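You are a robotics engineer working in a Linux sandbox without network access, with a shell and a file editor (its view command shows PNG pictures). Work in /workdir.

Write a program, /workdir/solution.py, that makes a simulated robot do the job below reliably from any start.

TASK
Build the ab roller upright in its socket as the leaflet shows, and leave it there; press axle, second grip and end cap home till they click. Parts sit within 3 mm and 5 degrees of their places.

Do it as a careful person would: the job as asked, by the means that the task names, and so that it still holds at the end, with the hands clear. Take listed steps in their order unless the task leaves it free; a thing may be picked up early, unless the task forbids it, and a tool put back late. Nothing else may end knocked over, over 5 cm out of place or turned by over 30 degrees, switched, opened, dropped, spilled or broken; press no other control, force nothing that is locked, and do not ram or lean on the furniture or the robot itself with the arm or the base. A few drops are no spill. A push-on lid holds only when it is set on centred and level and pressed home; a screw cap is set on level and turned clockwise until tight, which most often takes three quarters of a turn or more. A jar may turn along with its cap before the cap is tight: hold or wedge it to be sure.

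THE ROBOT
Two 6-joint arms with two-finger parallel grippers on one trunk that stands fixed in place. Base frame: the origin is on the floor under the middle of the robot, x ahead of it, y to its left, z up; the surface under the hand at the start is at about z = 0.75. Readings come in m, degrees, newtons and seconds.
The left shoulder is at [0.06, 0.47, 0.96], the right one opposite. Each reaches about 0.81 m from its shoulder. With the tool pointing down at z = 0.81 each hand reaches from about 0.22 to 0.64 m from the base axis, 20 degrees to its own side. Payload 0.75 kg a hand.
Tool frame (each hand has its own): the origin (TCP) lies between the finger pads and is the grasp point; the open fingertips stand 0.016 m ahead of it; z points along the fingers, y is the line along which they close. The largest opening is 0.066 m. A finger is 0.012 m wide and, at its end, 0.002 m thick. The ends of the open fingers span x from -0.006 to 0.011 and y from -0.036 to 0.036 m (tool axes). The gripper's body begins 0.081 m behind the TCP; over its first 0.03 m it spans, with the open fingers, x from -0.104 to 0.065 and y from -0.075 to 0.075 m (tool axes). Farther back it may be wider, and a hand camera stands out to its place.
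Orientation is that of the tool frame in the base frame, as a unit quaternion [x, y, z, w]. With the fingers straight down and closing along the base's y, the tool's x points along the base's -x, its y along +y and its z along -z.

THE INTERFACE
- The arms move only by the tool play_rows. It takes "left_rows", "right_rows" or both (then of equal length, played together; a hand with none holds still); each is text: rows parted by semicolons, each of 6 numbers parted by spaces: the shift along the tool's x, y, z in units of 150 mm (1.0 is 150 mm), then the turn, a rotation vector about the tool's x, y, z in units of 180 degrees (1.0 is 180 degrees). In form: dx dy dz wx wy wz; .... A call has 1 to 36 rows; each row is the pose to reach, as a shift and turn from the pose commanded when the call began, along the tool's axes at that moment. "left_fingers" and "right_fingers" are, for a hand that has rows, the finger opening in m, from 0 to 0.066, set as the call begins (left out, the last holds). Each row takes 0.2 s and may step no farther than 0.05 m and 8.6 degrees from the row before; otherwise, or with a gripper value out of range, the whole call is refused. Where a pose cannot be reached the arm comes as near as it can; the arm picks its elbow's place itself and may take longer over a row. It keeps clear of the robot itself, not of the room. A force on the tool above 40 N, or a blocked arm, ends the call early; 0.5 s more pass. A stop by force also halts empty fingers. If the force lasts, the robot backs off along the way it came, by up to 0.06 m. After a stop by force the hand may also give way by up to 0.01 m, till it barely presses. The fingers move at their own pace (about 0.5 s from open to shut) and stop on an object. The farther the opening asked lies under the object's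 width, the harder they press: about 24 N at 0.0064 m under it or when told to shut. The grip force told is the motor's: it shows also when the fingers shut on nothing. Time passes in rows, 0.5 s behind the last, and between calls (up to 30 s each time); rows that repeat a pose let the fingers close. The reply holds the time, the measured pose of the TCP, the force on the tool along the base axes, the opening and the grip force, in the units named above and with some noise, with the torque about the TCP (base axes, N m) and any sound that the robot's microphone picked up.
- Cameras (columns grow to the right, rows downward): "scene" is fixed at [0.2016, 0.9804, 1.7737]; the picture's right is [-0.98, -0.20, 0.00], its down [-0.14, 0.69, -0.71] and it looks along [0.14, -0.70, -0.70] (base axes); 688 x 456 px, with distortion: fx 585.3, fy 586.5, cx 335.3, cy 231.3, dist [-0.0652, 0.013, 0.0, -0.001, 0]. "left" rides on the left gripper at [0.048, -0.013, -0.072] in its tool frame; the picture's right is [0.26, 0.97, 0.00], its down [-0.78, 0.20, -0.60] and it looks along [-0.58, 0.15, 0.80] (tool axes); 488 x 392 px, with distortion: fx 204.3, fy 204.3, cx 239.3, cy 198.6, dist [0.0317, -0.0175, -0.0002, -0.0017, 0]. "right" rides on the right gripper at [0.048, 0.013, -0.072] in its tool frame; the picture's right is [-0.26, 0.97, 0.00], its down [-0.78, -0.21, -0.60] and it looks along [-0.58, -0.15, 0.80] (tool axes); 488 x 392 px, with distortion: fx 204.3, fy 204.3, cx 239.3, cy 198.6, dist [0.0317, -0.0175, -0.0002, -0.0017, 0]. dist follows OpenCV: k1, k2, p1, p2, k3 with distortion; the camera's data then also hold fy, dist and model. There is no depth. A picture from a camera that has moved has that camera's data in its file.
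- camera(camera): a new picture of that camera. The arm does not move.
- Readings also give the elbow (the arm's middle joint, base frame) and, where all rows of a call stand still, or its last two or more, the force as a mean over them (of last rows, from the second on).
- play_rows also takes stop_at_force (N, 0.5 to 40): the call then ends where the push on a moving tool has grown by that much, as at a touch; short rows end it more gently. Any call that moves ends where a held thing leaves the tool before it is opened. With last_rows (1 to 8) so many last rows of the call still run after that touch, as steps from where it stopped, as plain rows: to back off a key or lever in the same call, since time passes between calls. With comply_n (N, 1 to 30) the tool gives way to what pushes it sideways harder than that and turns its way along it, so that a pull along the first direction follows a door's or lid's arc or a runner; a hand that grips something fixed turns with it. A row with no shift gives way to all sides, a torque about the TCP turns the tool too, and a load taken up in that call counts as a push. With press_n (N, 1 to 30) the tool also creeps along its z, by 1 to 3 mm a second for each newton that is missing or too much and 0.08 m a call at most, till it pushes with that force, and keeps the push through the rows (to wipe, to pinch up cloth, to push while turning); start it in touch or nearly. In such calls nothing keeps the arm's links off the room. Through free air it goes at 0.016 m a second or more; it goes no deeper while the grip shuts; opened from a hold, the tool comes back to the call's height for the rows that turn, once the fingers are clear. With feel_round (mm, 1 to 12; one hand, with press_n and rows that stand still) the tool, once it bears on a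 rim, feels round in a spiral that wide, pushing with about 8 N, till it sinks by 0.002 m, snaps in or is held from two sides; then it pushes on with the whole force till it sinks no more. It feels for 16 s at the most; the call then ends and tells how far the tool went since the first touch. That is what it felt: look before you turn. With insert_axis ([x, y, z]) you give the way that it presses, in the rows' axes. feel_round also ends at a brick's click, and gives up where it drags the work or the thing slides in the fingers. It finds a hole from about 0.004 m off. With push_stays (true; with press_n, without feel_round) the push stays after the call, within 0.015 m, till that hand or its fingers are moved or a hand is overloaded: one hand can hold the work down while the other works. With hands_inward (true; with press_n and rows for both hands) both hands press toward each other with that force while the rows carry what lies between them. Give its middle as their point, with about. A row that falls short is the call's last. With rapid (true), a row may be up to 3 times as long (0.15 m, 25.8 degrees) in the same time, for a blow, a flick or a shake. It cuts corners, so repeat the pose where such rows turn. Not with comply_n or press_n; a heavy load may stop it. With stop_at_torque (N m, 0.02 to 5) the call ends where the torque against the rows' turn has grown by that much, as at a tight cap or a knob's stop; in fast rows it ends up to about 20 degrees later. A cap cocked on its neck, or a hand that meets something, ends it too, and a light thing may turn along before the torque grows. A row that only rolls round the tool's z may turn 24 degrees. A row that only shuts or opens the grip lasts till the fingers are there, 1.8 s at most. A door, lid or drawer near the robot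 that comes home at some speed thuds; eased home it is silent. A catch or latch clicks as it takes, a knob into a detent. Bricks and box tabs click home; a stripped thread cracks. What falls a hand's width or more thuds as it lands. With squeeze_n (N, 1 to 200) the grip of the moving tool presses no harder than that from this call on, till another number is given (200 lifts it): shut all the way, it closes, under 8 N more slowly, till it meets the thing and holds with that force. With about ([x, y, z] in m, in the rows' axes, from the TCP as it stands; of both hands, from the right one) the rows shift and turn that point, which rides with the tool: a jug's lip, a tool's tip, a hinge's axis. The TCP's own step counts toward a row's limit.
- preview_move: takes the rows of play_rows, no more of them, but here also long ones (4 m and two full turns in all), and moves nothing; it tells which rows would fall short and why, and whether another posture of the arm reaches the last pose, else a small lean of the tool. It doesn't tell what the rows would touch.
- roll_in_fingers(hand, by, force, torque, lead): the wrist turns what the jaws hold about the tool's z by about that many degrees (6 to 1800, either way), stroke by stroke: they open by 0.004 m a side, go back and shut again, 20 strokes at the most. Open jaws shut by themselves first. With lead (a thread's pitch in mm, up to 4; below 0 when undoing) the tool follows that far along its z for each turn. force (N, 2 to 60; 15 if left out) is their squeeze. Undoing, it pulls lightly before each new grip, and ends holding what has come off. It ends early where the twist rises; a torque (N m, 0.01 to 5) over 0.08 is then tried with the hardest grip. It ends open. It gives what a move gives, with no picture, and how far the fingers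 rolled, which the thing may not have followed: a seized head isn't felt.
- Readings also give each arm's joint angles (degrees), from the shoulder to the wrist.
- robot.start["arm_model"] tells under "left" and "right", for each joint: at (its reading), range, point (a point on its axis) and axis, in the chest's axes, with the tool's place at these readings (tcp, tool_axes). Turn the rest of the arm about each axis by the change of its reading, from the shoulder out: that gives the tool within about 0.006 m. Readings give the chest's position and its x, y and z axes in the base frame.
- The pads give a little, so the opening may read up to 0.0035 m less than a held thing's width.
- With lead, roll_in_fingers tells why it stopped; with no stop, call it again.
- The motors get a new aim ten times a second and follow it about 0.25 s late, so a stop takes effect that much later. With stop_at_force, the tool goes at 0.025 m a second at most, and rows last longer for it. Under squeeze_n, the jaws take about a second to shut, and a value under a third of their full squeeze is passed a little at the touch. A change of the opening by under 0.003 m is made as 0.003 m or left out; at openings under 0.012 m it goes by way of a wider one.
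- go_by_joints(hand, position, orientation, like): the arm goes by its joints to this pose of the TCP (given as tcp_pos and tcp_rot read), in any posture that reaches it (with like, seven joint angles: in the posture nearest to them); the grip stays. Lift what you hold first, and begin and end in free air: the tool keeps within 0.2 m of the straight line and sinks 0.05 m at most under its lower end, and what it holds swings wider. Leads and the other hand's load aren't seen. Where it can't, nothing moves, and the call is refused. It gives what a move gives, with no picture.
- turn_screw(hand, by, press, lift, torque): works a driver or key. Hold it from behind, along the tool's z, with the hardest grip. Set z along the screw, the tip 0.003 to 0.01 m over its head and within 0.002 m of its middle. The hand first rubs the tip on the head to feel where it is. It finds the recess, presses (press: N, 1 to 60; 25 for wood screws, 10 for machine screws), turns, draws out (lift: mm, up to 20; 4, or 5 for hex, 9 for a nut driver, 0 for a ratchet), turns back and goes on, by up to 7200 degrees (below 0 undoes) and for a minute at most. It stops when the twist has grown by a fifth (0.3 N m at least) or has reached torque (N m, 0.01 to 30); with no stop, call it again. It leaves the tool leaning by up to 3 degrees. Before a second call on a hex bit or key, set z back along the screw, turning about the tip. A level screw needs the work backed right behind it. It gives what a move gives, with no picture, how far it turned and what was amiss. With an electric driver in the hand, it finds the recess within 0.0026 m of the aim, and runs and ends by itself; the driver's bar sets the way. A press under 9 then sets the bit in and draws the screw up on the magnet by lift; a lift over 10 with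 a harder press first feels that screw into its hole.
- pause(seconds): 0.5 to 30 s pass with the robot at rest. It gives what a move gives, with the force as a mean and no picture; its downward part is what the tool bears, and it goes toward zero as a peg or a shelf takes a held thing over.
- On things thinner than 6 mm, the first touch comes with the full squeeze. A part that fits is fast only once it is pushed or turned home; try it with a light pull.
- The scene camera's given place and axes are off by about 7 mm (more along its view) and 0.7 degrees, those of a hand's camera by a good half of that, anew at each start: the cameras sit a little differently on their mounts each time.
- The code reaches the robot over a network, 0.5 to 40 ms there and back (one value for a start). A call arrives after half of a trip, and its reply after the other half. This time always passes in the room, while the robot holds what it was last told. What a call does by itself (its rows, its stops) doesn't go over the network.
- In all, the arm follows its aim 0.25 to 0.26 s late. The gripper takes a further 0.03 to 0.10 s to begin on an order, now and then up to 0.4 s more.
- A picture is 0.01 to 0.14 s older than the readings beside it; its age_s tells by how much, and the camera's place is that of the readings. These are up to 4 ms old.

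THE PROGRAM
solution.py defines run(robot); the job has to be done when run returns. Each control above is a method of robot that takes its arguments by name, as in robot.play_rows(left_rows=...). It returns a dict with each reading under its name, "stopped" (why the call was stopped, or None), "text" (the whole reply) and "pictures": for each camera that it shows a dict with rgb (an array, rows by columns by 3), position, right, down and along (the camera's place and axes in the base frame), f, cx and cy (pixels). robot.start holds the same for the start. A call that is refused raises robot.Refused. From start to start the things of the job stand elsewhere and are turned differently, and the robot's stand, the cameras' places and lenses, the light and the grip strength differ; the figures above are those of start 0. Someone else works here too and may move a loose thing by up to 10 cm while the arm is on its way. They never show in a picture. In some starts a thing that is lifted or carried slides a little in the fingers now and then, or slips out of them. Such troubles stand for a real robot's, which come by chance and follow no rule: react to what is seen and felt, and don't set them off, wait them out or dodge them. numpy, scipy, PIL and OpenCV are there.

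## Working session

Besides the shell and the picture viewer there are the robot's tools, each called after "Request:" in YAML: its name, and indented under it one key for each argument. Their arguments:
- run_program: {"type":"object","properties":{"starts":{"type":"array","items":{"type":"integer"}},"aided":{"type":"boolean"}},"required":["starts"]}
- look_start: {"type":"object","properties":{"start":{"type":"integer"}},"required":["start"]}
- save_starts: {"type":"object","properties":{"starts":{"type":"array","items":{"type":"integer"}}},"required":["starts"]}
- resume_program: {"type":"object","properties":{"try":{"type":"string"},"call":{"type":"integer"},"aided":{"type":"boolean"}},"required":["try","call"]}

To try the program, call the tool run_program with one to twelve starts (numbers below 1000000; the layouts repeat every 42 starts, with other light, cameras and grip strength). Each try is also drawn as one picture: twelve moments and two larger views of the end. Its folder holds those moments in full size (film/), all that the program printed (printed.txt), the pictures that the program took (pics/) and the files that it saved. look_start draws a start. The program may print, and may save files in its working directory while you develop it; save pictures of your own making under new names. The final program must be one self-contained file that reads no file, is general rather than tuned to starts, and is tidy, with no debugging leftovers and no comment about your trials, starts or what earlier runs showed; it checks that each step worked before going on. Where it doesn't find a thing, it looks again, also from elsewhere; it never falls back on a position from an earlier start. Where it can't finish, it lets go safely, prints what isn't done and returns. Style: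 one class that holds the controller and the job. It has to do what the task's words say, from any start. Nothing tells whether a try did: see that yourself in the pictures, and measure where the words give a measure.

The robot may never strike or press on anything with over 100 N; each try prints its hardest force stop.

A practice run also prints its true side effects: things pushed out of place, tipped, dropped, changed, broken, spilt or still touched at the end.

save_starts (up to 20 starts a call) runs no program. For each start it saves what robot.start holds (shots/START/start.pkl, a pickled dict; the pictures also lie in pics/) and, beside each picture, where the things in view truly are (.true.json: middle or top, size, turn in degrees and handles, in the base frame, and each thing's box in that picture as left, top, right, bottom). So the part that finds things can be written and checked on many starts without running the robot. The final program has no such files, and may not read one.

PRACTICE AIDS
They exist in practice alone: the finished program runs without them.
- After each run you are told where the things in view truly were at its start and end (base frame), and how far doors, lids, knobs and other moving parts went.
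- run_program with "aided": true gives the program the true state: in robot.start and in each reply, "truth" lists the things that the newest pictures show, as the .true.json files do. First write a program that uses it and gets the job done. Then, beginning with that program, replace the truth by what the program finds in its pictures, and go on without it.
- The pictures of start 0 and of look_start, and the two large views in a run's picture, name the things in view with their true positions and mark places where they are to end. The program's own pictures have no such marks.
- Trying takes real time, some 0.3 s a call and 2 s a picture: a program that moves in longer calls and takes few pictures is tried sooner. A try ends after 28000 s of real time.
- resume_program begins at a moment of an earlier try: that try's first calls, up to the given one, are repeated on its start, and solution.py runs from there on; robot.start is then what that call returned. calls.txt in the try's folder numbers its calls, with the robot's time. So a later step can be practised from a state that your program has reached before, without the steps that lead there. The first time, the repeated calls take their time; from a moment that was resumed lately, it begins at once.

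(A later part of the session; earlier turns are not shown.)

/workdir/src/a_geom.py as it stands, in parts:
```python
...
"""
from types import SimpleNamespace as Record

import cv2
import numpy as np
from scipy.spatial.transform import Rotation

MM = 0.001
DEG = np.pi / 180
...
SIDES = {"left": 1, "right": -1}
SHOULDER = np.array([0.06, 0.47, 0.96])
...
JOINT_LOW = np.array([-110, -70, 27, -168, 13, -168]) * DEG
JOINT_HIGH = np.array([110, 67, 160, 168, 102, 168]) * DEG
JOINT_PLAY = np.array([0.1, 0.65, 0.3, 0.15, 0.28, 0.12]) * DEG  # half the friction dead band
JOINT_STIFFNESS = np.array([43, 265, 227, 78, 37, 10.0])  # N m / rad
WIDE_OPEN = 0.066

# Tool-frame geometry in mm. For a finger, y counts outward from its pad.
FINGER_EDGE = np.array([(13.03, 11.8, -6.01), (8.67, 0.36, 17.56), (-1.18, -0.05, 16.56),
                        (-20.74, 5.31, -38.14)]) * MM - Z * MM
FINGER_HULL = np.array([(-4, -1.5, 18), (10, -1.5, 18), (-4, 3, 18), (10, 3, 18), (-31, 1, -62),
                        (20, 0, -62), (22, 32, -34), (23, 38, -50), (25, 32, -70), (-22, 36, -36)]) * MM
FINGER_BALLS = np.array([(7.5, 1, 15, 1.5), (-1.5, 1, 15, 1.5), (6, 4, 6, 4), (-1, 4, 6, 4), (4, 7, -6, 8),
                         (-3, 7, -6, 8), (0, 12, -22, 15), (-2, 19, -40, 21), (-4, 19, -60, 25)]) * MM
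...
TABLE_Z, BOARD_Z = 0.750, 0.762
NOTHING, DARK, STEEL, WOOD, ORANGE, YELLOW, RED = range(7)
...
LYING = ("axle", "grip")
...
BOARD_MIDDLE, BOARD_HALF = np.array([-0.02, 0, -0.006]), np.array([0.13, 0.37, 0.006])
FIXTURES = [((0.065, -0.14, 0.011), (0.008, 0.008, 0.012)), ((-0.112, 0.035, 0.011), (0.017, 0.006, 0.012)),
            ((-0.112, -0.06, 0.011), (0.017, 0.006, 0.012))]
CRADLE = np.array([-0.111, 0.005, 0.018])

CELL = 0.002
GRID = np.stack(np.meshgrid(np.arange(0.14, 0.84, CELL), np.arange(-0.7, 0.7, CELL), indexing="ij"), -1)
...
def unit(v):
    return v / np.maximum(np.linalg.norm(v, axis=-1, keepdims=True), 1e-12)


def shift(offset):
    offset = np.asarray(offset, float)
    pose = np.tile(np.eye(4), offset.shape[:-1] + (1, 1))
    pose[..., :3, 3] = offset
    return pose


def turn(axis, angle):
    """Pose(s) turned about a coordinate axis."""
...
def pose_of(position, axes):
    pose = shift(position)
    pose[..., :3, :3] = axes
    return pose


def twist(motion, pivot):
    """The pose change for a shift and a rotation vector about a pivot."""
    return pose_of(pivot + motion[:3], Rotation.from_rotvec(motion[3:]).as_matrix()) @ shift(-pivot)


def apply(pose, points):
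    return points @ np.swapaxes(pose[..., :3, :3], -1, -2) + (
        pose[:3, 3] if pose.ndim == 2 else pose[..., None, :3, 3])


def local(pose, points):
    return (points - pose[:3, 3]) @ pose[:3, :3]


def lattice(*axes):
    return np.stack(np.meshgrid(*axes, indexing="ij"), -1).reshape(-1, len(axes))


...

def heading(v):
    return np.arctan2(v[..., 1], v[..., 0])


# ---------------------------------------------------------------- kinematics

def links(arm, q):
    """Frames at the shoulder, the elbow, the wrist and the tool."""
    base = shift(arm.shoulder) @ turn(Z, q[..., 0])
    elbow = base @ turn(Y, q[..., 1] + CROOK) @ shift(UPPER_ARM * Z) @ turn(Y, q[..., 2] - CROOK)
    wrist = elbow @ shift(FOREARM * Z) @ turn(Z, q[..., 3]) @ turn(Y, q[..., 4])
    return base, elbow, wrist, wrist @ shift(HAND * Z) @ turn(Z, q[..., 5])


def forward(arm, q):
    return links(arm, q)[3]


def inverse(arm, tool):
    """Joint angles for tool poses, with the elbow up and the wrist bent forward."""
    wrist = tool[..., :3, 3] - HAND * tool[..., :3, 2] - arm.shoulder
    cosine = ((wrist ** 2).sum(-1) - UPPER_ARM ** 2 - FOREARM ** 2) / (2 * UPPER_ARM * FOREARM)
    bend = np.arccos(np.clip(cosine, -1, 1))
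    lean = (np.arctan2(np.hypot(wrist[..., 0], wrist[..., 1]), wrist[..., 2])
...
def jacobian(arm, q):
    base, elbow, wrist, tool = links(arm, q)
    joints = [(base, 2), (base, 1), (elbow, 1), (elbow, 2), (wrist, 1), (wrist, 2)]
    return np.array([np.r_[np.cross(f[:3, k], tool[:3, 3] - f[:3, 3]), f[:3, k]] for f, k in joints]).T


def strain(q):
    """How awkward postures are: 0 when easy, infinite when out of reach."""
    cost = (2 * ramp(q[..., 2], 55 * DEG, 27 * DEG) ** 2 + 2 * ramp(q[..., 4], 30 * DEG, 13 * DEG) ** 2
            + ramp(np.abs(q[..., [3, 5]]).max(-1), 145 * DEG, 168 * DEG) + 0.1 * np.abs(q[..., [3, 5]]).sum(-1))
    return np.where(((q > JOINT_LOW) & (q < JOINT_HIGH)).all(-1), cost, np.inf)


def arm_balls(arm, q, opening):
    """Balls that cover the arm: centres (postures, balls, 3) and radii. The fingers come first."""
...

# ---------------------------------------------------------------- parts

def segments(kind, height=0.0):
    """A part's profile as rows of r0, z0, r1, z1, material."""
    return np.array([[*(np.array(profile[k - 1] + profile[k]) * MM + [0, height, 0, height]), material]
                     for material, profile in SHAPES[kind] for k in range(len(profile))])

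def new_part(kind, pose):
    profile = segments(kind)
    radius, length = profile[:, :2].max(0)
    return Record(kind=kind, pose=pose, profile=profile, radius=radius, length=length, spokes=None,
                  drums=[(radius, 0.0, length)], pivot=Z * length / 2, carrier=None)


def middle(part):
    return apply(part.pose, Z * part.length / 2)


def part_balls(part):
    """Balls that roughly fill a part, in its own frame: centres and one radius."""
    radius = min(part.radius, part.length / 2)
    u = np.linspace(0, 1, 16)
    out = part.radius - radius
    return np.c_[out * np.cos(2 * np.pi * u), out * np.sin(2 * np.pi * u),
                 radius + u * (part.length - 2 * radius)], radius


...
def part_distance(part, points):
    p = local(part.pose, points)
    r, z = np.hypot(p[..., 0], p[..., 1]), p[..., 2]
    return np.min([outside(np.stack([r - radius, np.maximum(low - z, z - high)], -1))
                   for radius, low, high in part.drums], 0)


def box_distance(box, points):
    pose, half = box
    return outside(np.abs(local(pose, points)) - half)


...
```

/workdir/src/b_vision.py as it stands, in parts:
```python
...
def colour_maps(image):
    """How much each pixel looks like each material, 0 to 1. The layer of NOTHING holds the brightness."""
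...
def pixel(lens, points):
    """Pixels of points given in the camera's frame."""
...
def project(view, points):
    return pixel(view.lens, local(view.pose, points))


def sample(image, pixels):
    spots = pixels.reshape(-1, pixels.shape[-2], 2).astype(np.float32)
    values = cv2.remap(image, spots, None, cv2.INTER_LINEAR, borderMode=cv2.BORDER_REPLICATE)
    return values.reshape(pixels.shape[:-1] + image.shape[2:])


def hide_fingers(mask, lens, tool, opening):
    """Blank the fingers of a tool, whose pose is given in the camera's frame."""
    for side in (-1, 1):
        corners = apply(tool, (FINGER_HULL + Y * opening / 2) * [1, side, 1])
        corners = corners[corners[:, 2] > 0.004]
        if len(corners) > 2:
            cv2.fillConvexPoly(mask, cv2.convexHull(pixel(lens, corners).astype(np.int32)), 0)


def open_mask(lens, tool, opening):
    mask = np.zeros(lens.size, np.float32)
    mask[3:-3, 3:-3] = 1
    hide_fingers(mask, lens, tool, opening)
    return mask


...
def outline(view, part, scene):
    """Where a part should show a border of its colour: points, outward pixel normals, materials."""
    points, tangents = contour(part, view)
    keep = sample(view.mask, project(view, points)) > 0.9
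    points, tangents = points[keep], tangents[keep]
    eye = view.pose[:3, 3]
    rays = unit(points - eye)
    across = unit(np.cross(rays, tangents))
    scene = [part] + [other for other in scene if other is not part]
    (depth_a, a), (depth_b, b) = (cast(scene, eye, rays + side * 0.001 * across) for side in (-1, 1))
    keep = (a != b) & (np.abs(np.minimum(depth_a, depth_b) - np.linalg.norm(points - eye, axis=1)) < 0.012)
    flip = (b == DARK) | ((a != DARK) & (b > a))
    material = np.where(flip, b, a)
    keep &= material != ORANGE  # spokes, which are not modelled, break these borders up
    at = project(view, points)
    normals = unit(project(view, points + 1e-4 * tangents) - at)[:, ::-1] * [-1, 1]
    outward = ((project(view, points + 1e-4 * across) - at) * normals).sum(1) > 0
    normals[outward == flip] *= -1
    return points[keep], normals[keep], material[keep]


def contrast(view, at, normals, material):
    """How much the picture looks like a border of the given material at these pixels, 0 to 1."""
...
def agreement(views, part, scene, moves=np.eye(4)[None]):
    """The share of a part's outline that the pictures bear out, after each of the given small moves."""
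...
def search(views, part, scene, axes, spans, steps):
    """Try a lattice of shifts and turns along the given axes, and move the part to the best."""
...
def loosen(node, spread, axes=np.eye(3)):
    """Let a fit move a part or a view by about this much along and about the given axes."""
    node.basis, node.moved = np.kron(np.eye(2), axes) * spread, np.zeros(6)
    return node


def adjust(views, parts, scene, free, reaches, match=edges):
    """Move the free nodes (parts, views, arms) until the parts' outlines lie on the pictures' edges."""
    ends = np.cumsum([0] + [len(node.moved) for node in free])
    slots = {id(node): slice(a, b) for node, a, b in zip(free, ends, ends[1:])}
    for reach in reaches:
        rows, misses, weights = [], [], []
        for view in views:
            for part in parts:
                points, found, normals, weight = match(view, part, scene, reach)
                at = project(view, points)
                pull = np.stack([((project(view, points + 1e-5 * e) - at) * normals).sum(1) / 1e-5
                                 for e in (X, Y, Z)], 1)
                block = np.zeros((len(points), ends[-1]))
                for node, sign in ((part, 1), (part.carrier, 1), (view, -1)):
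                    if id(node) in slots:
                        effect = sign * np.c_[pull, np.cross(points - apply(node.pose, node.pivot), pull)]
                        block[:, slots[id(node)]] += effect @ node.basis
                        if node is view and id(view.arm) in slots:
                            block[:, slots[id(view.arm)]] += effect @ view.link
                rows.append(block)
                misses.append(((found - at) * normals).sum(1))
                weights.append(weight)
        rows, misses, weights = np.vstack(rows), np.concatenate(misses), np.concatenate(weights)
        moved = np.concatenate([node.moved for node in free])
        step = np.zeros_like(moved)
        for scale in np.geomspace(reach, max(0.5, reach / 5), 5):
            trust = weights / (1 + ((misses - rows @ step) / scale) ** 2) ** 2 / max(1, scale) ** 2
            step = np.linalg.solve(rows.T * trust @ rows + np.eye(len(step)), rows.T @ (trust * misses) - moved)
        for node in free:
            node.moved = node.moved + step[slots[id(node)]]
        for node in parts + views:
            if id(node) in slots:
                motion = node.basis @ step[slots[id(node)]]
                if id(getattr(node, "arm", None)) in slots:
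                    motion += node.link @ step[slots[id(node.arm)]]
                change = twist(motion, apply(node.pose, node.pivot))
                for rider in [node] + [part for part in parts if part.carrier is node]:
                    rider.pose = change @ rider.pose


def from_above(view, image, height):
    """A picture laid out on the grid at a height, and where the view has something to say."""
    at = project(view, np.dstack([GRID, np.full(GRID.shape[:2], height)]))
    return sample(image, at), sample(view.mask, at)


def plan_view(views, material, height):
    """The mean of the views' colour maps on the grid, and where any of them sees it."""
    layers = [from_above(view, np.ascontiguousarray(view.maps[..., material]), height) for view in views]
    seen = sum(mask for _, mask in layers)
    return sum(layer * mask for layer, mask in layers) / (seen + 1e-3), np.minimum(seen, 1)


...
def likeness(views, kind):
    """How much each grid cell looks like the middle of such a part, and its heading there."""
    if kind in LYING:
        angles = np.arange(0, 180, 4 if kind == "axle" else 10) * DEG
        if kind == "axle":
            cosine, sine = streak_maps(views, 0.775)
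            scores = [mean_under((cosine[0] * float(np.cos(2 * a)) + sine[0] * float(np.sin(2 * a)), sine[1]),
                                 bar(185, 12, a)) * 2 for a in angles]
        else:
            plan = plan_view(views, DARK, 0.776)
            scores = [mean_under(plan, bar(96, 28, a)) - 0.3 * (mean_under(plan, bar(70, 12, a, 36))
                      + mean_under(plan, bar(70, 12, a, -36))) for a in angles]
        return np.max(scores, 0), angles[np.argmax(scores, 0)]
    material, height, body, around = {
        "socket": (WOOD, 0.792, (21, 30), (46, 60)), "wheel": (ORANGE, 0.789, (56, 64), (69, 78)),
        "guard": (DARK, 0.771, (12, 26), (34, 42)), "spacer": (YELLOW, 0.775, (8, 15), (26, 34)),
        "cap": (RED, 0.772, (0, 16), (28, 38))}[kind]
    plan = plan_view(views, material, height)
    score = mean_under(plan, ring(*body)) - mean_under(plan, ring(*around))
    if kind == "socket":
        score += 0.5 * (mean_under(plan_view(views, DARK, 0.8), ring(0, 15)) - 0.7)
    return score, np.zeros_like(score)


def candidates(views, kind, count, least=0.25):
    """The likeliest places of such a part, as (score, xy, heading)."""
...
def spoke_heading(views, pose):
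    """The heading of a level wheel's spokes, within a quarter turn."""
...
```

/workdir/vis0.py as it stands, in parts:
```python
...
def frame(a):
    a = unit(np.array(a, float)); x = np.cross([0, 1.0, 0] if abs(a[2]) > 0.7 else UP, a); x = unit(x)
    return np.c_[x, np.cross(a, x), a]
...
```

View /workdir/v/m.png

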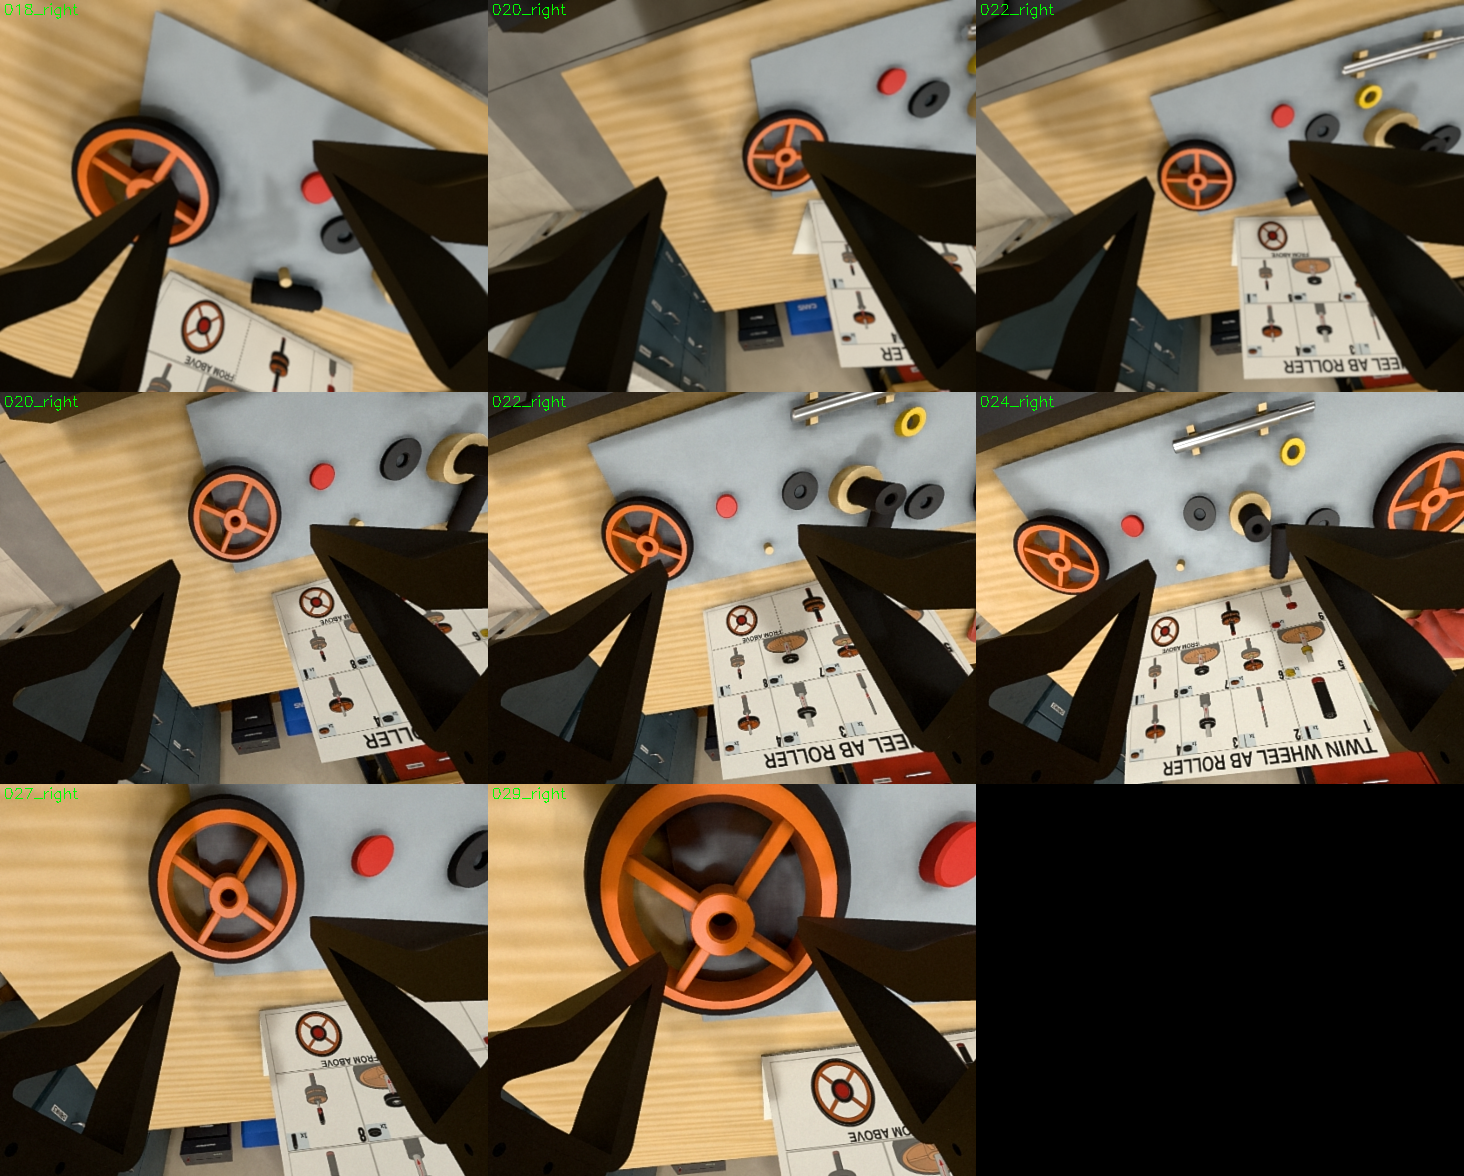

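```bash
cd /workdir && cat > src/c_motion.py <<'EOF'
class Builder:
    """Drives both arms and builds the roller."""

    def __init__(self, robot):
        self.robot = robot
        self.random = np.random.default_rng(0)
        self.arms = [Record(name=name, side=side, shoulder=SHOULDER * [1, side, 1], moved=np.zeros(12),
                            camera_offset=np.zeros(3), bias=np.zeros(6), load=None, grasp=None)
                     for name, side in SIDES.items()]
        self.parts = []
        self.boxes = [TABLE, PLATFORM]
        self.stack = self.board = None
        self.clicks = 0
        self.read(robot.start)
        for arm in self.arms:
            arm.stated_mount = np.linalg.inv(forward(arm, arm.q)) @ camera_pose(robot.start["pictures"][arm.name])

    # ------------------------------------------------------------ moving

    def other(self, arm):
        return self.arms[arm is self.arms[0]]

    def read(self, reply):
        self.clicks += "click" in reply["text"]
        for arm in self.arms:
            q = np.delete(reply[f"{arm.name}_joint angles"], 2) * joint_signs(arm) * DEG
            miss = reply[f"{arm.name}_tcp_pos"] - forward(arm, q)[:3, 3]
            arm.q = q + np.linalg.pinv(jacobian(arm, q)[:3]) @ miss
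            arm.opening = reply[f"{arm.name}_opening"]
            arm.force = np.array(reply.get(f"{arm.name}_mean force", reply[f"{arm.name}_ft_force"]))
            if arm.load:
                arm.load.pose = tool_pose(arm) @ arm.grasp

    def anchor(self, arm):
        """Command the pose the arm is in, so that later rows start from a known one."""
        arm.command, arm.aim = arm.q + arm.bias, arm.q
        pose = forward(arm, arm.command)
        self.read(self.robot.go_by_joints(
            hand=arm.name, position=pose[:3, 3].tolist(), orientation=Rotation.from_matrix(pose[:3, :3]).as_quat().tolist(),
            like=np.insert(arm.command * joint_signs(arm) / DEG, 2, 0).tolist()))

    def play(self, arm, commands, opening=None):
        """Send joint commands as rows."""
        for first in range(0, len(commands), 36):
            batch = np.array(commands[first:first + 36])
            moves = np.linalg.inv(forward(arm, arm.command)) @ forward(arm, batch)
            rows = np.c_[moves[:, :3, 3] / 0.15, Rotation.from_matrix(moves[:, :3, :3]).as_rotvec() / np.pi]
            order = {f"{arm.name}_rows": "; ".join(" ".join(f"{value:.7f}" for value in row) for row in rows)}
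            if opening is not None:
                order[f"{arm.name}_fingers"] = opening
            reply = self.robot.play_rows(**order)
            arm.command = batch[-1]
            self.read(reply)
            if reply["stopped"] or "out of reach" in reply["text"]:
                self.anchor(arm)
                raise RuntimeError(f"the {arm.name} arm stopped short: {reply['stopped'] or 'out of reach'}")

    def set_fingers(self, arm, opening):
        self.play(arm, [arm.command] * 4, opening)

    def follow(self, arm, path, opening=None):
        """Move through true joint angles. The command leads each joint by its sag and its friction."""
        commands, lead = [], arm.command - arm.q
        path = np.array(path) - joint_offsets(arm)
        for before, q in zip(np.vstack([arm.q, path]), path):
            lead = np.where(np.abs(q - before) > 0.02 * DEG, arm.bias + np.sign(q - before) * JOINT_PLAY, lead)
            commands += list(spaced(arm, commands[-1] if commands else arm.command, q + lead, 0.045))
        self.play(arm, commands + commands[-1:], opening)
        lag = arm.command - arm.q
        arm.bias = np.clip(arm.bias, lag - JOINT_PLAY, lag + JOINT_PLAY)

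    def settle(self, arm, pose, tolerance=0.5 * MM):
        """Correct the tool's pose until the readings agree with it."""
        for _ in range(6):
            if pose_gap(tool_pose(arm), pose) < tolerance:
                break
            self.follow(arm, [inverse(arm, pose)])

    def slide(self, arm, pose, stride=0.012, opening=None):
        """Move the tool along a straight line."""
        self.follow(arm, inverse(arm, line(tool_pose(arm), pose, stride)), opening)

    def clearance(self, arm, postures, opening=None, ignore=(), grasp=None):
        """The room (m) between the room's things and the arm in each posture, with a (part, grasp) if given."""
        centres, radii = arm_balls(arm, postures, arm.opening if opening is None else opening)
        if grasp:
            inner, radius = part_balls(grasp[0])
            centres = np.concatenate([centres, apply(forward(arm, np.atleast_2d(postures)) @ grasp[1], inner)], 1)
            radii = np.r_[radii, np.full(len(inner), radius)]
        other = self.other(arm)
        (spots,), sizes = arm_balls(other, joints(other), other.opening)
        gaps = [box_distance(box, centres) for box in self.boxes]
        gaps += [part_distance(part, centres) for part in without(self.parts, arm.load, *ignore)]
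        gaps.append((cdist(centres.reshape(-1, 3), spots) - sizes - 0.015).min(1).reshape(centres.shape[:2]))
        return (np.min(gaps, 0) - radii).min(1)

    def route(self, arm, goal):
        """Postures that lead to the goal with room to spare."""
        start, grasp = joints(arm), arm.load and (arm.load, arm.grasp)
        ends = np.array([start, goal])
        room = self.clearance(arm, ends, grasp=grasp)

        def is_free(a, b):
            path = spaced(arm, a, b, 0.012)
            away = np.abs(path[:, None] - ends).max(-1)
            needed = np.minimum((room - 0.004 + 0.04 * away).min(1), 0.03)
            return (self.clearance(arm, path, grasp=grasp) > needed).all()

        if is_free(start, goal):
            return [goal]
        for spread in (0.2, 0.35, 0.5, 0.7):
            blend = self.random.uniform(-0.3, 1.3, (200, 1)).clip(0, 1)
            vias = np.clip(start + blend * (goal - start) + self.random.normal(0, spread, (200, 6)), JOINT_LOW, JOINT_HIGH)
            vias = vias[self.clearance(arm, vias, grasp=grasp) > 0.04]
            vias = vias[np.argsort(effort(vias - start) + effort(vias - goal))][:40]
            outward, homeward = [], []
            for via in vias:
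                leaves, arrives = is_free(start, via), is_free(via, goal)
                if leaves and arrives:
                    return [via, goal]
                outward += [via] * int(leaves)
                homeward += [via] * int(arrives)
            for first, second in product(outward[:6], homeward[:6]):
                if is_free(first, second):
                    return [first, second, goal]
        raise RuntimeError(f"the {arm.name} arm has no free way")

    def travel(self, arm, goal):
        """Move through free air to a posture."""
        for posture in self.route(arm, goal):
            self.follow(arm, spaced(arm, joints(arm), posture, 0.028, eased=True))

    def park(self, arm):
        position = PARKING * [1, arm.side, 1]
        self.travel(arm, inverse(arm, shift(position) @ turn(Z, heading(position - arm.shoulder)) @ turn(Y, np.pi)))

EOF
cat > src/d_look.py <<'EOF'
    # ------------------------------------------------------------ looking

    def shoot(self, arm):
        picture = self.robot.camera(camera=arm.name)["pictures"][arm.name]
        return new_view(arm, picture, self.other(arm))

    def vantages(self, arm, target, near, far, elevations, count=4000):
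        """Postures from which the camera has a clear sight of a point, and its direction of sight."""
        draw = self.random.uniform
        tools = (turn(Z, heading(target - arm.shoulder) + draw(-80, 80, count) * DEG)
                 @ turn(Y, draw(80, 200, count) * DEG) @ turn(Z, draw(-np.pi, np.pi, count)))
        camera = mount(arm)
        sights = tools[:, :3, :3] @ camera[:3, :3] @ unit(Z - 0.3 * Y)
        eyes = target - draw(near, far, (count, 1)) * sights
        tools[:, :3, 3] = eyes - tools[:, :3, :3] @ camera[:3, 3]
        postures = inverse(arm, tools)
        dip = np.arcsin(-sights[:, 2]) / DEG
        keep = np.flatnonzero(np.isfinite(strain(postures)) & (dip > elevations[0]) & (dip < elevations[1]))
        keep = keep[self.clearance(arm, postures[keep]) > 0.04]
        if not len(keep):
            raise RuntimeError(f"the {arm.name} camera has nowhere to look from")
        return postures[keep], sights[keep]

    def sweep(self):
        """Pictures of the whole board from both hands."""
        views = []
        for arm in self.arms:
            for y in (0.40, 0.23, 0.06):
                self.travel(arm, inverse(arm, shift([0.31, arm.side * y, 1.05]) @ turn(Y, 184 * DEG)))
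                views.append(self.shoot(arm))
            self.park(arm)
        return views

    def find_landmarks(self, views):
        """Find the brightly coloured parts and make the views agree on where they are."""
        sightings = {}
        for view in views:
            for kind, count in (("socket", 1), ("wheel", 2), ("spacer", 1), ("cap", 1)):
                for _, xy, _ in candidates([view], kind, count, 0.4):
                    key = kind, kind == "wheel" and xy[1] > 0
                    sightings.setdefault(key, {}).setdefault(id(view), np.r_[xy, LOOKS[kind][1]])
        marks = []
        for (kind, _), spots in sightings.items():
            centre = np.median(list(spots.values()), 0)
            mark = loosen(new_part(kind, shift([*centre[:2], BOARD_Z])), RESTING)
            mark.pixels = {id(view): project(view, spots[id(view)]) for view in views if id(view) in spots}
            marks.append(mark)

        def match(view, mark, *_):
            count = 2 * (id(view) in mark.pixels)
            point = apply(mark.pose, Z * (LOOKS[mark.kind][1] - BOARD_Z))
            return (np.tile(point, (count, 1)), np.tile(mark.pixels.get(id(view), (0, 0)), (count, 1)),
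                    np.eye(2)[:count], np.full(count, 4.0))

        adjust(views, marks, marks, marks + self.arms, (40, 20, 10), match)
        adjust(views, marks, marks, marks + self.arms, (6, 4, 3))
        return marks

EOF
python - <<'EOF'
import re
s=open('/workdir/src/a_geom.py').read()
s=s.replace('''from types import SimpleNamespace as Record
''','''from itertools import product
from types import SimpleNamespace as Record
''').replace('''from scipy.spatial.transform import Rotation
''','''from scipy.spatial.distance import cdist
from scipy.spatial.transform import Rotation
''')
s=s.replace('''WIDE_OPEN = 0.066
''','''WIDE_OPEN = 0.066
PARKING = np.array([0.25, 0.55, 1.05])
# How far off things may be: an arm's joint readings and camera mount, and a single picture beyond that.
ARM_DOUBT = np.r_[np.array([0.6, 0.6, 0.6, 3, 3, 3]) * DEG, [1 * MM] * 3, [0.3 * DEG] * 3]
VIEW_DOUBT = np.repeat([0.25 * MM, 0.06 * DEG], 3)
''')
s=s.replace('''def heading(v):
    return np.arctan2(v[..., 1], v[..., 0])
''','''def heading(v):
    return np.arctan2(v[..., 1], v[..., 0])


def motion_between(start, end):
    """The shift and the rotation vector that lead from one pose to another."""
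    return np.r_[end[:3, 3] - start[:3, 3], Rotation.from_matrix(end[:3, :3] @ start[:3, :3].T).as_rotvec()]


def pose_gap(start, end):
    """How far apart two poses are, with a degree counting as about a millimetre."""
    return np.linalg.norm(motion_between(start, end) * np.repeat([1, 0.05], 3))


def line(start, end, stride):
    """Poses along the straight way, without the first."""
    count = int(pose_gap(start, end) / stride) + 1
    return np.array([twist(motion_between(start, end) * (k + 1) / count, start[:3, 3]) @ start for k in range(count)])


def without(things, *unwanted):
    return [thing for thing in things if not any(thing is other for other in unwanted)]
''')
s=s.replace('''def strain(q):''','''def joint_signs(arm):
    """The left arm's readings are mirrored."""
    return np.where([1, 0, 0, 1, 0, 1], -arm.side, 1)


def joint_offsets(arm):
    return (arm.moved * ARM_DOUBT)[:6]


def joints(arm):
    """The true joint angles, as far as the arm is calibrated."""
    return arm.q + joint_offsets(arm)


def tool_pose(arm):
    return forward(arm, joints(arm))


def mount(arm):
    """The camera's pose in the tool frame."""
    return twist((arm.moved * ARM_DOUBT)[6:], arm.stated_mount[:3, 3]) @ shift(arm.camera_offset) @ arm.stated_mount


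def spaced(arm, start, end, stride, eased=False):
    """Postures between two others, without the first, that move the tool by at most a stride each."""
    tools = forward(arm, np.linspace(start, end, 9))
    turns = Rotation.from_matrix(np.swapaxes(tools[:-1, :3, :3], 1, 2) @ tools[1:, :3, :3]).magnitude()
    length = 8 * max(np.linalg.norm(np.diff(tools[:, :3, 3], axis=0), axis=1).max(), 0.33 * turns.max(),
                     0.03 * np.abs(end - start).max())
    paces = np.ones(int(length / stride) + 1)
    if eased:
        paces = np.convolve(paces, np.ones(3))
    return start + np.outer(np.cumsum(paces) / paces.sum(), end - start)


def effort(change):
    return np.linalg.norm(change * [1, 1, 1, 0.4, 0.5, 0.2], axis=-1)


def strain(q):''')
s=s.replace('''CELL = 0.002''','''# How far a fit may move a part that lies flat: along and about the base's axes.
RESTING = np.array([0.03, 0.03, 0.05 * MM, 0.02 * DEG, 0.02 * DEG, 0])
# How a part looks from above: its material, the height of that, and the radii (mm) of it and of its surroundings.
LOOKS = {"socket": (WOOD, 0.792, (21, 30), (46, 60)), "wheel": (ORANGE, 0.789, (56, 64), (69, 78)),
         "guard": (DARK, 0.771, (12, 26), (34, 42)), "spacer": (YELLOW, 0.775, (8, 15), (26, 34)),
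         "cap": (RED, 0.772, (0, 16), (28, 38))}

CELL = 0.002''')
s=s.replace('''# ---------------------------------------------------------------- parts
''','''# ---------------------------------------------------------------- parts

TABLE = shift([0.6, 0, TABLE_Z - 0.5]), np.array([2, 2, 0.5])
PLATFORM = shift([-0.315, 0, 0.333]), np.array([0.5, 1, 0.5])

''')
open('/workdir/src/a_geom.py','w').write(s)

s=open('/workdir/src/b_vision.py').read()
s=s.replace('''    spots = pixels.reshape(-1, pixels.shape[-2], 2).astype(np.float32)
    values = cv2.remap(image, spots, None, cv2.INTER_LINEAR, borderMode=cv2.BORDER_REPLICATE)
    return values.reshape(pixels.shape[:-1] + image.shape[2:])
''','''    shape = pixels.shape[:-1] + image.shape[2:]
    if not pixels.size:
        return np.zeros(shape, np.float32)
    spots = pixels.reshape(-1, pixels.shape[-2], 2).astype(np.float32)
    return cv2.remap(image, spots, None, cv2.INTER_LINEAR, borderMode=cv2.BORDER_REPLICATE).reshape(shape)
''')
s=s.replace('''def open_mask(lens, tool, opening):
    mask = np.zeros(lens.size, np.float32)
    mask[3:-3, 3:-3] = 1
    hide_fingers(mask, lens, tool, opening)
    return mask
''','''def open_mask(view):
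    """The pixels that neither the view's own fingers nor the other arm cover."""
    mask = np.zeros(view.image.shape[:2], np.float32)
    mask[3:-3, 3:-3] = 1
    hide_fingers(mask, view.lens, np.linalg.inv(mount(view.arm)), view.opening)
    other, q, opening = view.beside
    q = q + joint_offsets(other)
    hide_fingers(mask, view.lens, np.linalg.inv(view.pose) @ forward(other, q), opening)
    (centres,), radii = arm_balls(other, q, opening)
    fingers = 2 * len(FINGER_BALLS)
    for centre, radius in zip(local(view.pose, centres[fingers:]), radii[fingers:]):
        hide_hull(mask, view.lens, centre + radius * unit(lattice(*[[-1, 0, 1]] * 3)))
    return mask


def camera_pose(picture):
    axes = np.array([picture["right"], picture["down"], picture["along"]]).T
    return pose_of(picture["position"], Rotation.from_matrix(axes).as_matrix())


def situate(view):
    """Place a view by its arm's calibration, and note how it would follow a change of that."""
    q = view.q + joint_offsets(view.arm)
    tool = forward(view.arm, q)
    camera = tool @ mount(view.arm)
    view.pose = twist(view.basis @ view.moved, camera[:3, 3]) @ camera
    by_joints = jacobian(view.arm, q)
    by_joints[:3] += np.cross(by_joints[3:].T, camera[:3, 3] - tool[:3, 3]).T
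    view.link = np.c_[by_joints, np.kron(np.eye(2), tool[:3, :3])] * ARM_DOUBT


def new_view(arm, picture, other):
    image = np.asarray(picture["rgb"], np.float32) / 255
    lens = Record(focal=np.array([picture["f"], picture.get("fy", picture["f"])]),
                  centre=np.array([picture["cx"], picture["cy"]]), distortion=picture.get("dist", [0] * 5))
    view = Record(arm=arm, q=inverse(arm, camera_pose(picture) @ np.linalg.inv(arm.stated_mount)), lens=lens,
                  image=image, maps=colour_maps(image), opening=arm.opening, pivot=np.zeros(3),
                  beside=(other, other.q, other.opening))
    situate(loosen(view, VIEW_DOUBT))
    view.mask = open_mask(view)
    return view
''')
s=s.replace('''def hide_fingers(mask, lens, tool, opening):
    """Blank the fingers of a tool, whose pose is given in the camera's frame."""
    for side in (-1, 1):
        corners = apply(tool, (FINGER_HULL + Y * opening / 2) * [1, side, 1])
        corners = corners[corners[:, 2] > 0.004]
        if len(corners) > 2:
            cv2.fillConvexPoly(mask, cv2.convexHull(pixel(lens, corners).astype(np.int32)), 0)
''','''def hide_hull(mask, lens, corners):
    corners = corners[corners[:, 2] > 0.004]
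    if len(corners) > 2:
        cv2.fillConvexPoly(mask, cv2.convexHull(pixel(lens, corners).astype(np.int32)), 0)


def hide_fingers(mask, lens, tool, opening):
    """Blank the fingers of a tool, whose pose is given in the camera's frame."""
    for side in (-1, 1):
        hide_hull(mask, lens, apply(tool, (FINGER_HULL + Y * opening / 2) * [1, side, 1]))
''')
old=s[s.index("        for node in parts + views:\n            if id(node) in slots:"):s.index("def from_above")]
s=s.replace(old,'''        for part in parts:
            if id(part) in slots:
                part.pose = twist(part.basis @ step[slots[id(part)]], apply(part.pose, part.pivot)) @ part.pose
        for view in views:
            before = view.pose
            situate(view)
            for part in parts:
                if part.carrier is view:
                    part.pose = view.pose @ np.linalg.inv(before) @ part.pose


''')
old=s[s.index("    material, height, body, around = {"):s.index("    plan = plan_view(views, material, height)\n    score")]
s=s.replace(old,"    material, height, body, around = LOOKS[kind]\n")
s=s.replace("scene = [part] + [other for other in scene if other is not part]","scene = [part] + without(scene, part)")
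open('/workdir/src/b_vision.py','w').write(s)
EOF
cat > mk.sh <<'EOF'
#!/bin/bash
# ./mk.sh            -> final solution.py ; ./mk.sh dev.py [more] -> with dev hooks
cd /workdir
{ cat src/a_geom.py; echo; echo; cat src/b_vision.py; echo; echo; cat src/c_motion.py src/d_look.py src/e_*.py src/f_*.py 2>/dev/null; } | python -c "
import sys,re
s=re.sub(r'\n{4,}','\n\n\n',sys.stdin.read()).rstrip()+'\n'
open('core.py','w').write(s)"
cat core.py "$@" > solution.py
python -c "import ast;ast.parse(open('/workdir/solution.py').read())" && wc -l core.py
EOF
chmod +x mk.sh
cat > dev.py <<'EOF'


# ======== dev hooks
import pickle, time, traceback
np.set_printoptions(precision=2, suppress=True, linewidth=200)
class Logged:
    def __init__(s, r):
        s.r = r; s.start = r.start; s.Refused = r.Refused; s.log = [('start', {}, s.slim(r.start), None)]; s.b = None
    def slim(s, rep):
        rep = dict(rep); rep['pictures'] = {k: {a: b for a, b in p.items() if a != 'rgb'} for k, p in (rep.get('pictures') or {}).items()}
        return rep
    def __getattr__(s, name):
        def f(**kw):
            try: rep = getattr(s.r, name)(**kw)
            except s.r.Refused as e:
                s.log.append((name, kw, {'refused': str(e)}, None)); print('REFUSED', name, e); raise
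            s.log.append((name, kw, s.slim(rep), None))
            return rep
        return f
def run(robot):
    r = Logged(robot)
    try: dev_main(r)
    except Exception: print(traceback.format_exc())
    finally: pickle.dump(r.log, open('log.pkl', 'wb'))
EOF
cat > t1.py <<'EOF'
def dev_main(r):
    b = Builder(r)
    for arm in b.arms: b.anchor(arm)
    for arm in b.arms: b.park(arm)
    views = b.sweep()
    for arm in b.arms:
        own = [v for v in views if v.arm is arm]
        arm.camera_offset = camera_offset(own[0], np.max([v.maps[..., NOTHING] for v in own], 0))
        print(arm.camera_offset * 1000)
    for v in views:
        situate(v); v.mask = open_mask(v)
    b.views = views
    for m in b.find_landmarks(views): print(m.kind, middle(m) * 1000)
    return b
EOF
./mk.sh dev.py t1.py
```

```text
886 core.py
```

Request:
run_program:
  starts: [0]

```text
start 0: the program ran to its end; ended at 40 s after 18 calls; force stops 0; side effects: none; picture: runs/009_start0/film.png
truly, at the start (base frame, m): hand guard middle [0.529, 0.064, 0.768], turned -100.0 degrees; roller wheel middle [0.525, 0.312, 0.776], turned 61.0 degrees; wheel spacer middle [0.405, -0.015, 0.77], turned 20.0 degrees; roller wheel middle [0.433, -0.368, 0.776], turned -169.0 degrees; hand guard middle [0.398, -0.135, 0.768], turned -122.0 degrees; roller axle middle [0.353, -0.006, 0.78], turned 170.0 degrees; bare roller grip middle [0.576, -0.092, 0.775], turned 69.0 degrees; grip end cap middle [0.329, -0.196, 0.769], turned 61.0 degrees; capped roller grip middle [0.461, -0.031, 0.812], turned -100.0 degrees; ab roller board middle [0.441, -0.027, 0.773], turned -100.0 degrees
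truly, at the end (base frame, m): hand guard middle [0.529, 0.064, 0.768], turned -100.0 degrees; roller wheel middle [0.525, 0.312, 0.776], turned 61.0 degrees; wheel spacer middle [0.405, -0.015, 0.77], turned 20.0 degrees; roller wheel middle [0.433, -0.368, 0.776], turned -169.0 degrees; hand guard middle [0.398, -0.135, 0.768], turned -122.0 degrees; roller axle middle [0.353, -0.006, 0.78], turned 170.0 degrees; bare roller grip middle [0.576, -0.092, 0.775], turned 69.0 degrees; grip end cap middle [0.329, -0.196, 0.769], turned 61.0 degrees
[-5.9   0.    9.35]
[-0.98  4.19  2.19]
wheel [506.67 314.39 776.  ]
cap [ 318.84 -196.63  769.  ]
spacer [397. -16. 770.]
socket [452.08 -24.55 778.9 ]
wheel [ 420.3  -369.37  776.  ]
```

```bash
cd /workdir && cat >> src/b_vision.py <<'EOF'


def best_rectangle(views, poses, half):
    """Of the given poses, the one where the border of a pale rectangle shows best."""
    u, side = lattice(np.linspace(-0.97, 0.97, 24), [-1, 1]).T
    border = np.vstack([np.c_[side, u, 0 * u], np.c_[u, side, 0 * u]]) * half
    outward = np.vstack([np.outer(side, X), np.outer(side, Y)]) * 0.005
    score = 0
    for view in views:
        inner, outer = (project(view, apply(poses, border + k * outward)) for k in (-1, 1))
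        pale = np.ascontiguousarray(view.maps[..., STEEL])
        ground = view.mask * view.maps[..., WOOD]
        score = score + (np.maximum(sample(pale * view.mask, inner) - sample(pale, outer), 0) * sample(ground, outer)).sum(1)
    return poses[np.argmax(score)]
EOF
cat >> src/d_look.py <<'EOF'
    def find_furniture(self, views, socket):
        """Find the board, which has the socket in it, and the leaflet that stands behind it."""
        top = shift(BOARD_MIDDLE * [1, 1, 0])
        self.board = best_rectangle(views, shift(socket.pose[:3, 3]) @ turn(Z, np.arange(-30, 30, 0.25) * DEG) @ top,
                                    BOARD_HALF) @ np.linalg.inv(top)
        x, y, angle = lattice(np.arange(0.15, 0.32, 0.006), np.arange(-0.24, 0.24, 0.02), np.arange(-24, 25, 2) * DEG).T
        feet = self.board @ shift(np.c_[x, y, 0 * x + TABLE_Z - BOARD_Z]) @ turn(Z, angle)
        sheet = best_rectangle(views, feet @ turn(Y, -LEAFLET_SLOPE) @ shift(X * LEAFLET_HALF[0]), LEAFLET_HALF)
        sheet = best_rectangle(views, sheet @ shift(np.outer(np.arange(-0.1, 0.1, 0.003), Y)), LEAFLET_HALF)
        self.boxes = [TABLE, PLATFORM, (sheet @ shift(-Z * LEAFLET_HALF[2]), LEAFLET_HALF)]
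        self.boxes += [(self.board @ shift(at), np.array(half)) for at, half in [(BOARD_MIDDLE, BOARD_HALF)] + FIXTURES]

    def ground(self, point):
        """The height of the board or the table under a point."""
        inside = np.abs(local(self.board, np.r_[point[:2], BOARD_Z]) - BOARD_MIDDLE)[:2] < BOARD_HALF[:2]
        return BOARD_Z if inside.all() else TABLE_Z

    def guesses(self, kind, views):
        """Parts of a kind, lying roughly where the pictures suggest one."""
        model = new_part(kind, np.eye(4))
        lie = turn(Y, np.pi / 2) @ shift(-model.pivot)
        poses = [self.board @ shift(CRADLE) @ turn(Z, way * np.pi / 2) @ lie for way in (1, -1) if kind == "axle"]
        for _, xy, angle in candidates(views, kind, 5, 0.25):
            spot = shift([*xy, self.ground(xy)])
            if kind in LYING:
                poses += [spot @ shift(Z * model.radius) @ turn(Z, angle + way) @ lie for way in (0, np.pi)]
            else:
                poses.append(spot)
        return [new_part(kind, pose) for pose in poses]

    def refit(self, part, views, rough=False):
        """Fit a loose part's pose to the pictures. Returns how well they show it there."""
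        axes = part.pose[:3, :3]
        if part.kind == "axle":
            for size in (3, 1) if rough else (1,):
                search(views, part, self.parts, axes, size * np.r_[1.5 * MM, 2 * MM, 4 * MM, DEG, 0, 0],
                       size * np.r_[0.75 * MM, 0.5 * MM, MM, 0.5 * DEG, 1, 1])
        elif rough:
            loosen(part, np.r_[[0.01] * 3, 0.1, 0.1, 0] if part.kind in LYING else RESTING + [0, 0, MM, 0.01, 0.01, 0], axes)
            adjust(views, [part], self.parts, [part], (10, 7, 5, 3))
        loosen(part, np.r_[[MM] * 3, 0.3 * DEG, 0.3 * DEG, 0], part.pose[:3, :3])
        adjust(views, [part], self.parts, [part], (3, 2, 2))
        if part.kind == "wheel":
            part.spokes = spoke_heading(views, part.pose)
        return agreement(views, part, self.parts)[0]

    def find(self, kind, views):
        """The likeliest part of a kind that is not yet on the list, or None."""
        best, best_score = None, CONVINCING
        for part in self.guesses(kind, views):
            if all(part_distance(other, middle(part)) > 0.005 for other in self.parts):
                score = self.refit(part, views, rough=True)
                self.note("guess", part, score)
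                if score > best_score and all(part_distance(other, middle(part)) > 0.005 for other in self.parts):
                    best, best_score = part, score
        return best

    def calibration_views(self, arm):
        """Pictures of the parts from postures as unlike each other as can be."""
        views = []
        wheels = [part for part in self.parts if part.kind == "wheel"]
        wheel = max(wheels or self.parts, key=lambda part: arm.side * middle(part)[1])
        for k in range(10):
            target = middle(wheel if k < 2 else self.parts[0])
            postures, _ = self.vantages(arm, target, 0.15, 0.27, (35, 90))
            known = np.array([view.q for view in views] + [arm.q])
            novelty = effort(postures[:, None] - known).min(1) - 0.3 * effort(postures - arm.q)
            self.travel(arm, postures[np.argmax(novelty - 0.15 * strain(postures))])
            views.append(self.shoot(arm))
        self.park(arm)
        return views

    def calibrate(self, views, reaches):
        marks = [loosen(part, RESTING) for part in self.parts if part.kind in LOOKS and lies_flat(part)]
        adjust(views, marks, self.parts, marks + self.arms + views, reaches)
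        for view in views:
            view.mask = open_mask(view)

    def survey(self):
        """Find the board and all parts, and calibrate the arms on them."""
        views = self.sweep()
        for arm in self.arms:
            own = [view for view in views if view.arm is arm]
            arm.camera_offset = camera_offset(own[0], np.max([view.maps[..., NOTHING] for view in own], 0))
            for view in own:
                situate(view)
                view.mask = open_mask(view)
        self.parts = sorted(self.find_landmarks(views), key=lambda part: part.kind != "socket")
        if not self.parts or self.parts[0].kind != "socket":
            raise RuntimeError("the socket is not in sight")
        socket = self.parts[0]
        self.stack = new_part("stack", socket.pose)
        self.parts.append(self.stack)
        self.find_furniture(views, socket)
        for _ in range(2):
            self.parts += filter(None, [self.find("guard", views)])
        close = [view for arm in self.arms for view in self.calibration_views(arm)]
        self.calibrate(views + close, (12, 8, 5, 3))
        self.stack.pose = socket.pose
        self.calibrate(views + close, (2, 2))
        self.refit(self.stack, close)
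        self.find_furniture(views, socket)
        self.parts = [socket, self.stack]
        for kind in ("wheel", "wheel", "spacer", "cap", "guard", "guard", "grip", "axle"):
            self.parts += filter(None, [self.find(kind, views + close)])
        self.note("survey", views + close)

    def note(self, *_):
        pass

EOF
python - <<'EOF'
s=open('/workdir/src/a_geom.py').read()
s=s.replace('''CRADLE = np.array([-0.111, 0.005, 0.018])
''','''CRADLE = np.array([-0.111, 0.005, 0.018])
LEAFLET_HALF, LEAFLET_SLOPE = np.array([0.141, 0.21, 0.05]), 70 * DEG
''')
s=s.replace('''CELL = 0.002''','''CONVINCING = 0.45  # the share of its outline that has to show for a part to count as seen
CELL = 0.002''')
s=s.replace('''def part_balls(part):''','''def lies_flat(part):
    return abs(part.pose[2, 3] - BOARD_Z) < 0.004 and part.pose[2, 2] > np.cos(4 * DEG)


def part_balls(part):''')
open('/workdir/src/a_geom.py','w').write(s)
s=open('/workdir/src/d_look.py').read()
s=s.replace('''        adjust(views, marks, self.parts, marks + self.arms + views, reaches)
''','''        for mark in marks:
            mark.pose = shift([*middle(mark)[:2], BOARD_Z])
        adjust(views, marks, self.parts, marks + self.arms + views, reaches)
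''')
open('/workdir/src/d_look.py','w').write(s)
EOF
cat > mk.sh <<'EOF'
#!/bin/bash
# ./mk.sh            -> final solution.py (self.note lines stripped); ./mk.sh dev.py [more] -> with dev hooks
cd /workdir
{ cat src/a_geom.py; echo; echo; cat src/b_vision.py; echo; echo; cat src/c_motion.py src/d_look.py src/e_*.py src/f_*.py 2>/dev/null; } | python -c "
import sys,re
s=re.sub(r'\n{4,}','\n\n\n',sys.stdin.read()).rstrip()+'\n'
open('core.py','w').write(s)
s=s.replace('    def note(self, *_):\n        pass\n\n','')
open('final.py','w').write(re.sub(r'(?m)^ *self\.note\(.*\n','',s))"
if [ $# -gt 0 ]; then cat core.py "$@" > solution.py; else cp final.py solution.py; fi
python -c "import ast;ast.parse(open('/workdir/solution.py').read());ast.parse(open('/workdir/final.py').read())" && wc -l final.py
EOF
cat >> dev.py <<'EOF'

def overlay(view, parts, scene, crop=None, scale=1.0):
    im = (np.clip(view.image * (0.6 + 0.4 * view.mask[..., None]), 0, 1) ** 0.7 * 255).astype(np.uint8)[..., ::-1].copy()
    im = cv2.resize(im, None, fx=scale, fy=scale, interpolation=cv2.INTER_CUBIC)
    for p in parts:
        pts, n, m = outline(view, p, scene)
        at = project(view, pts); c = contrast(view, at, n, m)
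        for (x, y), k in zip((at + .5) * scale - .5, c):
            if 0 <= x < im.shape[1] - 1 and 0 <= y < im.shape[0] - 1: im[int(round(y)), int(round(x))] = (0, 255, 0) if k > .5 else (255, 0, 255)
    return im
def sheet(ims, name, cols=3):
    H = max(i.shape[0] for i in ims); W = max(i.shape[1] for i in ims)
    o = np.zeros(((len(ims) + cols - 1) // cols * H, min(cols, len(ims)) * W, 3), np.uint8)
    for k, i in enumerate(ims): o[k // cols * H:k // cols * H + i.shape[0], k % cols * W:k % cols * W + i.shape[1]] = i
    cv2.imwrite(name, o)
def desc(p): return '%s %s ax %s' % (p.kind, (middle(p) * 1000).round(1), (np.arcsin(np.clip(p.pose[:3, 2], -1, 1)) / DEG).round(1))
def fmt(a):
    if hasattr(a, 'kind'): return desc(a)
    if hasattr(a, 'shoulder'): return a.name
    if isinstance(a, float): return '%.4g' % a
    return str(a)
class Dev(Builder):
    out = ''; n = 0; verbose = False
    def note(s, tag, *a):
        if tag == 'survey':
            s.views = a[0]
            for p in s.parts: print(desc(p), '%.2f' % agreement(a[0], p, s.parts)[0], p.spokes and round(p.spokes / DEG))
            for arm in s.arms: print(arm.name, joint_offsets(arm) / DEG, arm.moved[6:], arm.camera_offset * 1000)
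        elif tag == 'guess' and not s.verbose: pass
        elif tag == 'show':
            s.n += 1
            sheet([overlay(v, a[1], s.parts, scale=1.5) for v in a[0]], s.out + 'o%03d.jpg' % s.n, 2); print('  [o%03d]' % s.n, end=' ')
        else: print('#%d' % (len(s.robot.log) - 1), tag, *map(fmt, a))
EOF
cat > t1.py <<'EOF'
def dev_main(r):
    b = r.b = Dev(r)
    for arm in b.arms: b.anchor(arm)
    for arm in b.arms: b.park(arm)
    t = time.process_time()
    b.survey()
    print('cpu', time.process_time() - t)
    pickle.dump(dict(parts=[(p.kind, p.pose, p.spokes, agreement(b.views, p, b.parts)[0]) for p in b.parts], board=b.board, boxes=b.boxes, moved=[v.moved for v in b.views]), open('res.pkl', 'wb'))
EOF
cat > replay.py <<'EOF'
"""python -i replay.py RUN [t1.py] : replays a run's log with the current code. Tolerant: motion replies are taken in order up to the next picture."""
import sys, pickle, glob, cv2, os
class Refused(Exception): pass
class End(BaseException): pass
class Replay:
    Refused = Refused
    def __init__(s, run):
        s.run = run; s.L = pickle.load(open(f'{run}/log.pkl', 'rb')); s.i = 0
        s.files = [f for f in sorted(glob.glob(f'{run}/pics/*.png'), key=lambda f: int(os.path.basename(f).split('_')[0])) if not os.path.basename(f).startswith('000')]; s.k = 0
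        s.start = s.last = s.L[0][2]
    @property
    def log(s): return s.L[:s.i + 1]
    def camera(s, camera):
        s.i += 1
        while s.i < len(s.L) and s.L[s.i][0] != 'camera':
            s.last = s.L[s.i][2]; s.i += 1
            if 'text' in s.last: s.b.read(s.last)
        if s.i >= len(s.L) or s.L[s.i][1]['camera'] != camera: raise End('diverged at %d' % s.i)
        rep = dict(s.L[s.i][2]); rep['pictures'] = {camera: dict(rep['pictures'][camera], rgb=cv2.imread(s.files[s.k])[..., ::-1])}; s.k += 1
        return rep
    def move(s, **kw):
        if s.i + 1 >= len(s.L): raise End('end')
        if s.L[s.i + 1][0] != 'camera':
            s.i += 1
            if 'refused' in s.L[s.i][2]: raise Refused(s.L[s.i][2]['refused'])
            s.last = s.L[s.i][2]
        return s.last
    play_rows = go_by_joints = pause = move
def load(*files):
    g = {'__name__': 'sol'}
    src = ''.join(open('/workdir/' + f).read() for f in ('core.py', 'dev.py') + files); open('/tmp/sol.py', 'w').write(src)
    exec(compile(src, '/tmp/sol.py', 'exec'), g); g['Dev'].out = '/workdir/v/'
    return g
if __name__ == '__main__':
    g = load(*sys.argv[2:]); r = Replay(os.path.abspath(sys.argv[1])); os.chdir('/workdir/v'); g['Dev'].verbose = bool(os.environ.get('V'))
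    try: g['dev_main'](r)
    except End as e: print(e)
EOF
./mk.sh dev.py t1.py
```

```text
1016 final.py
```

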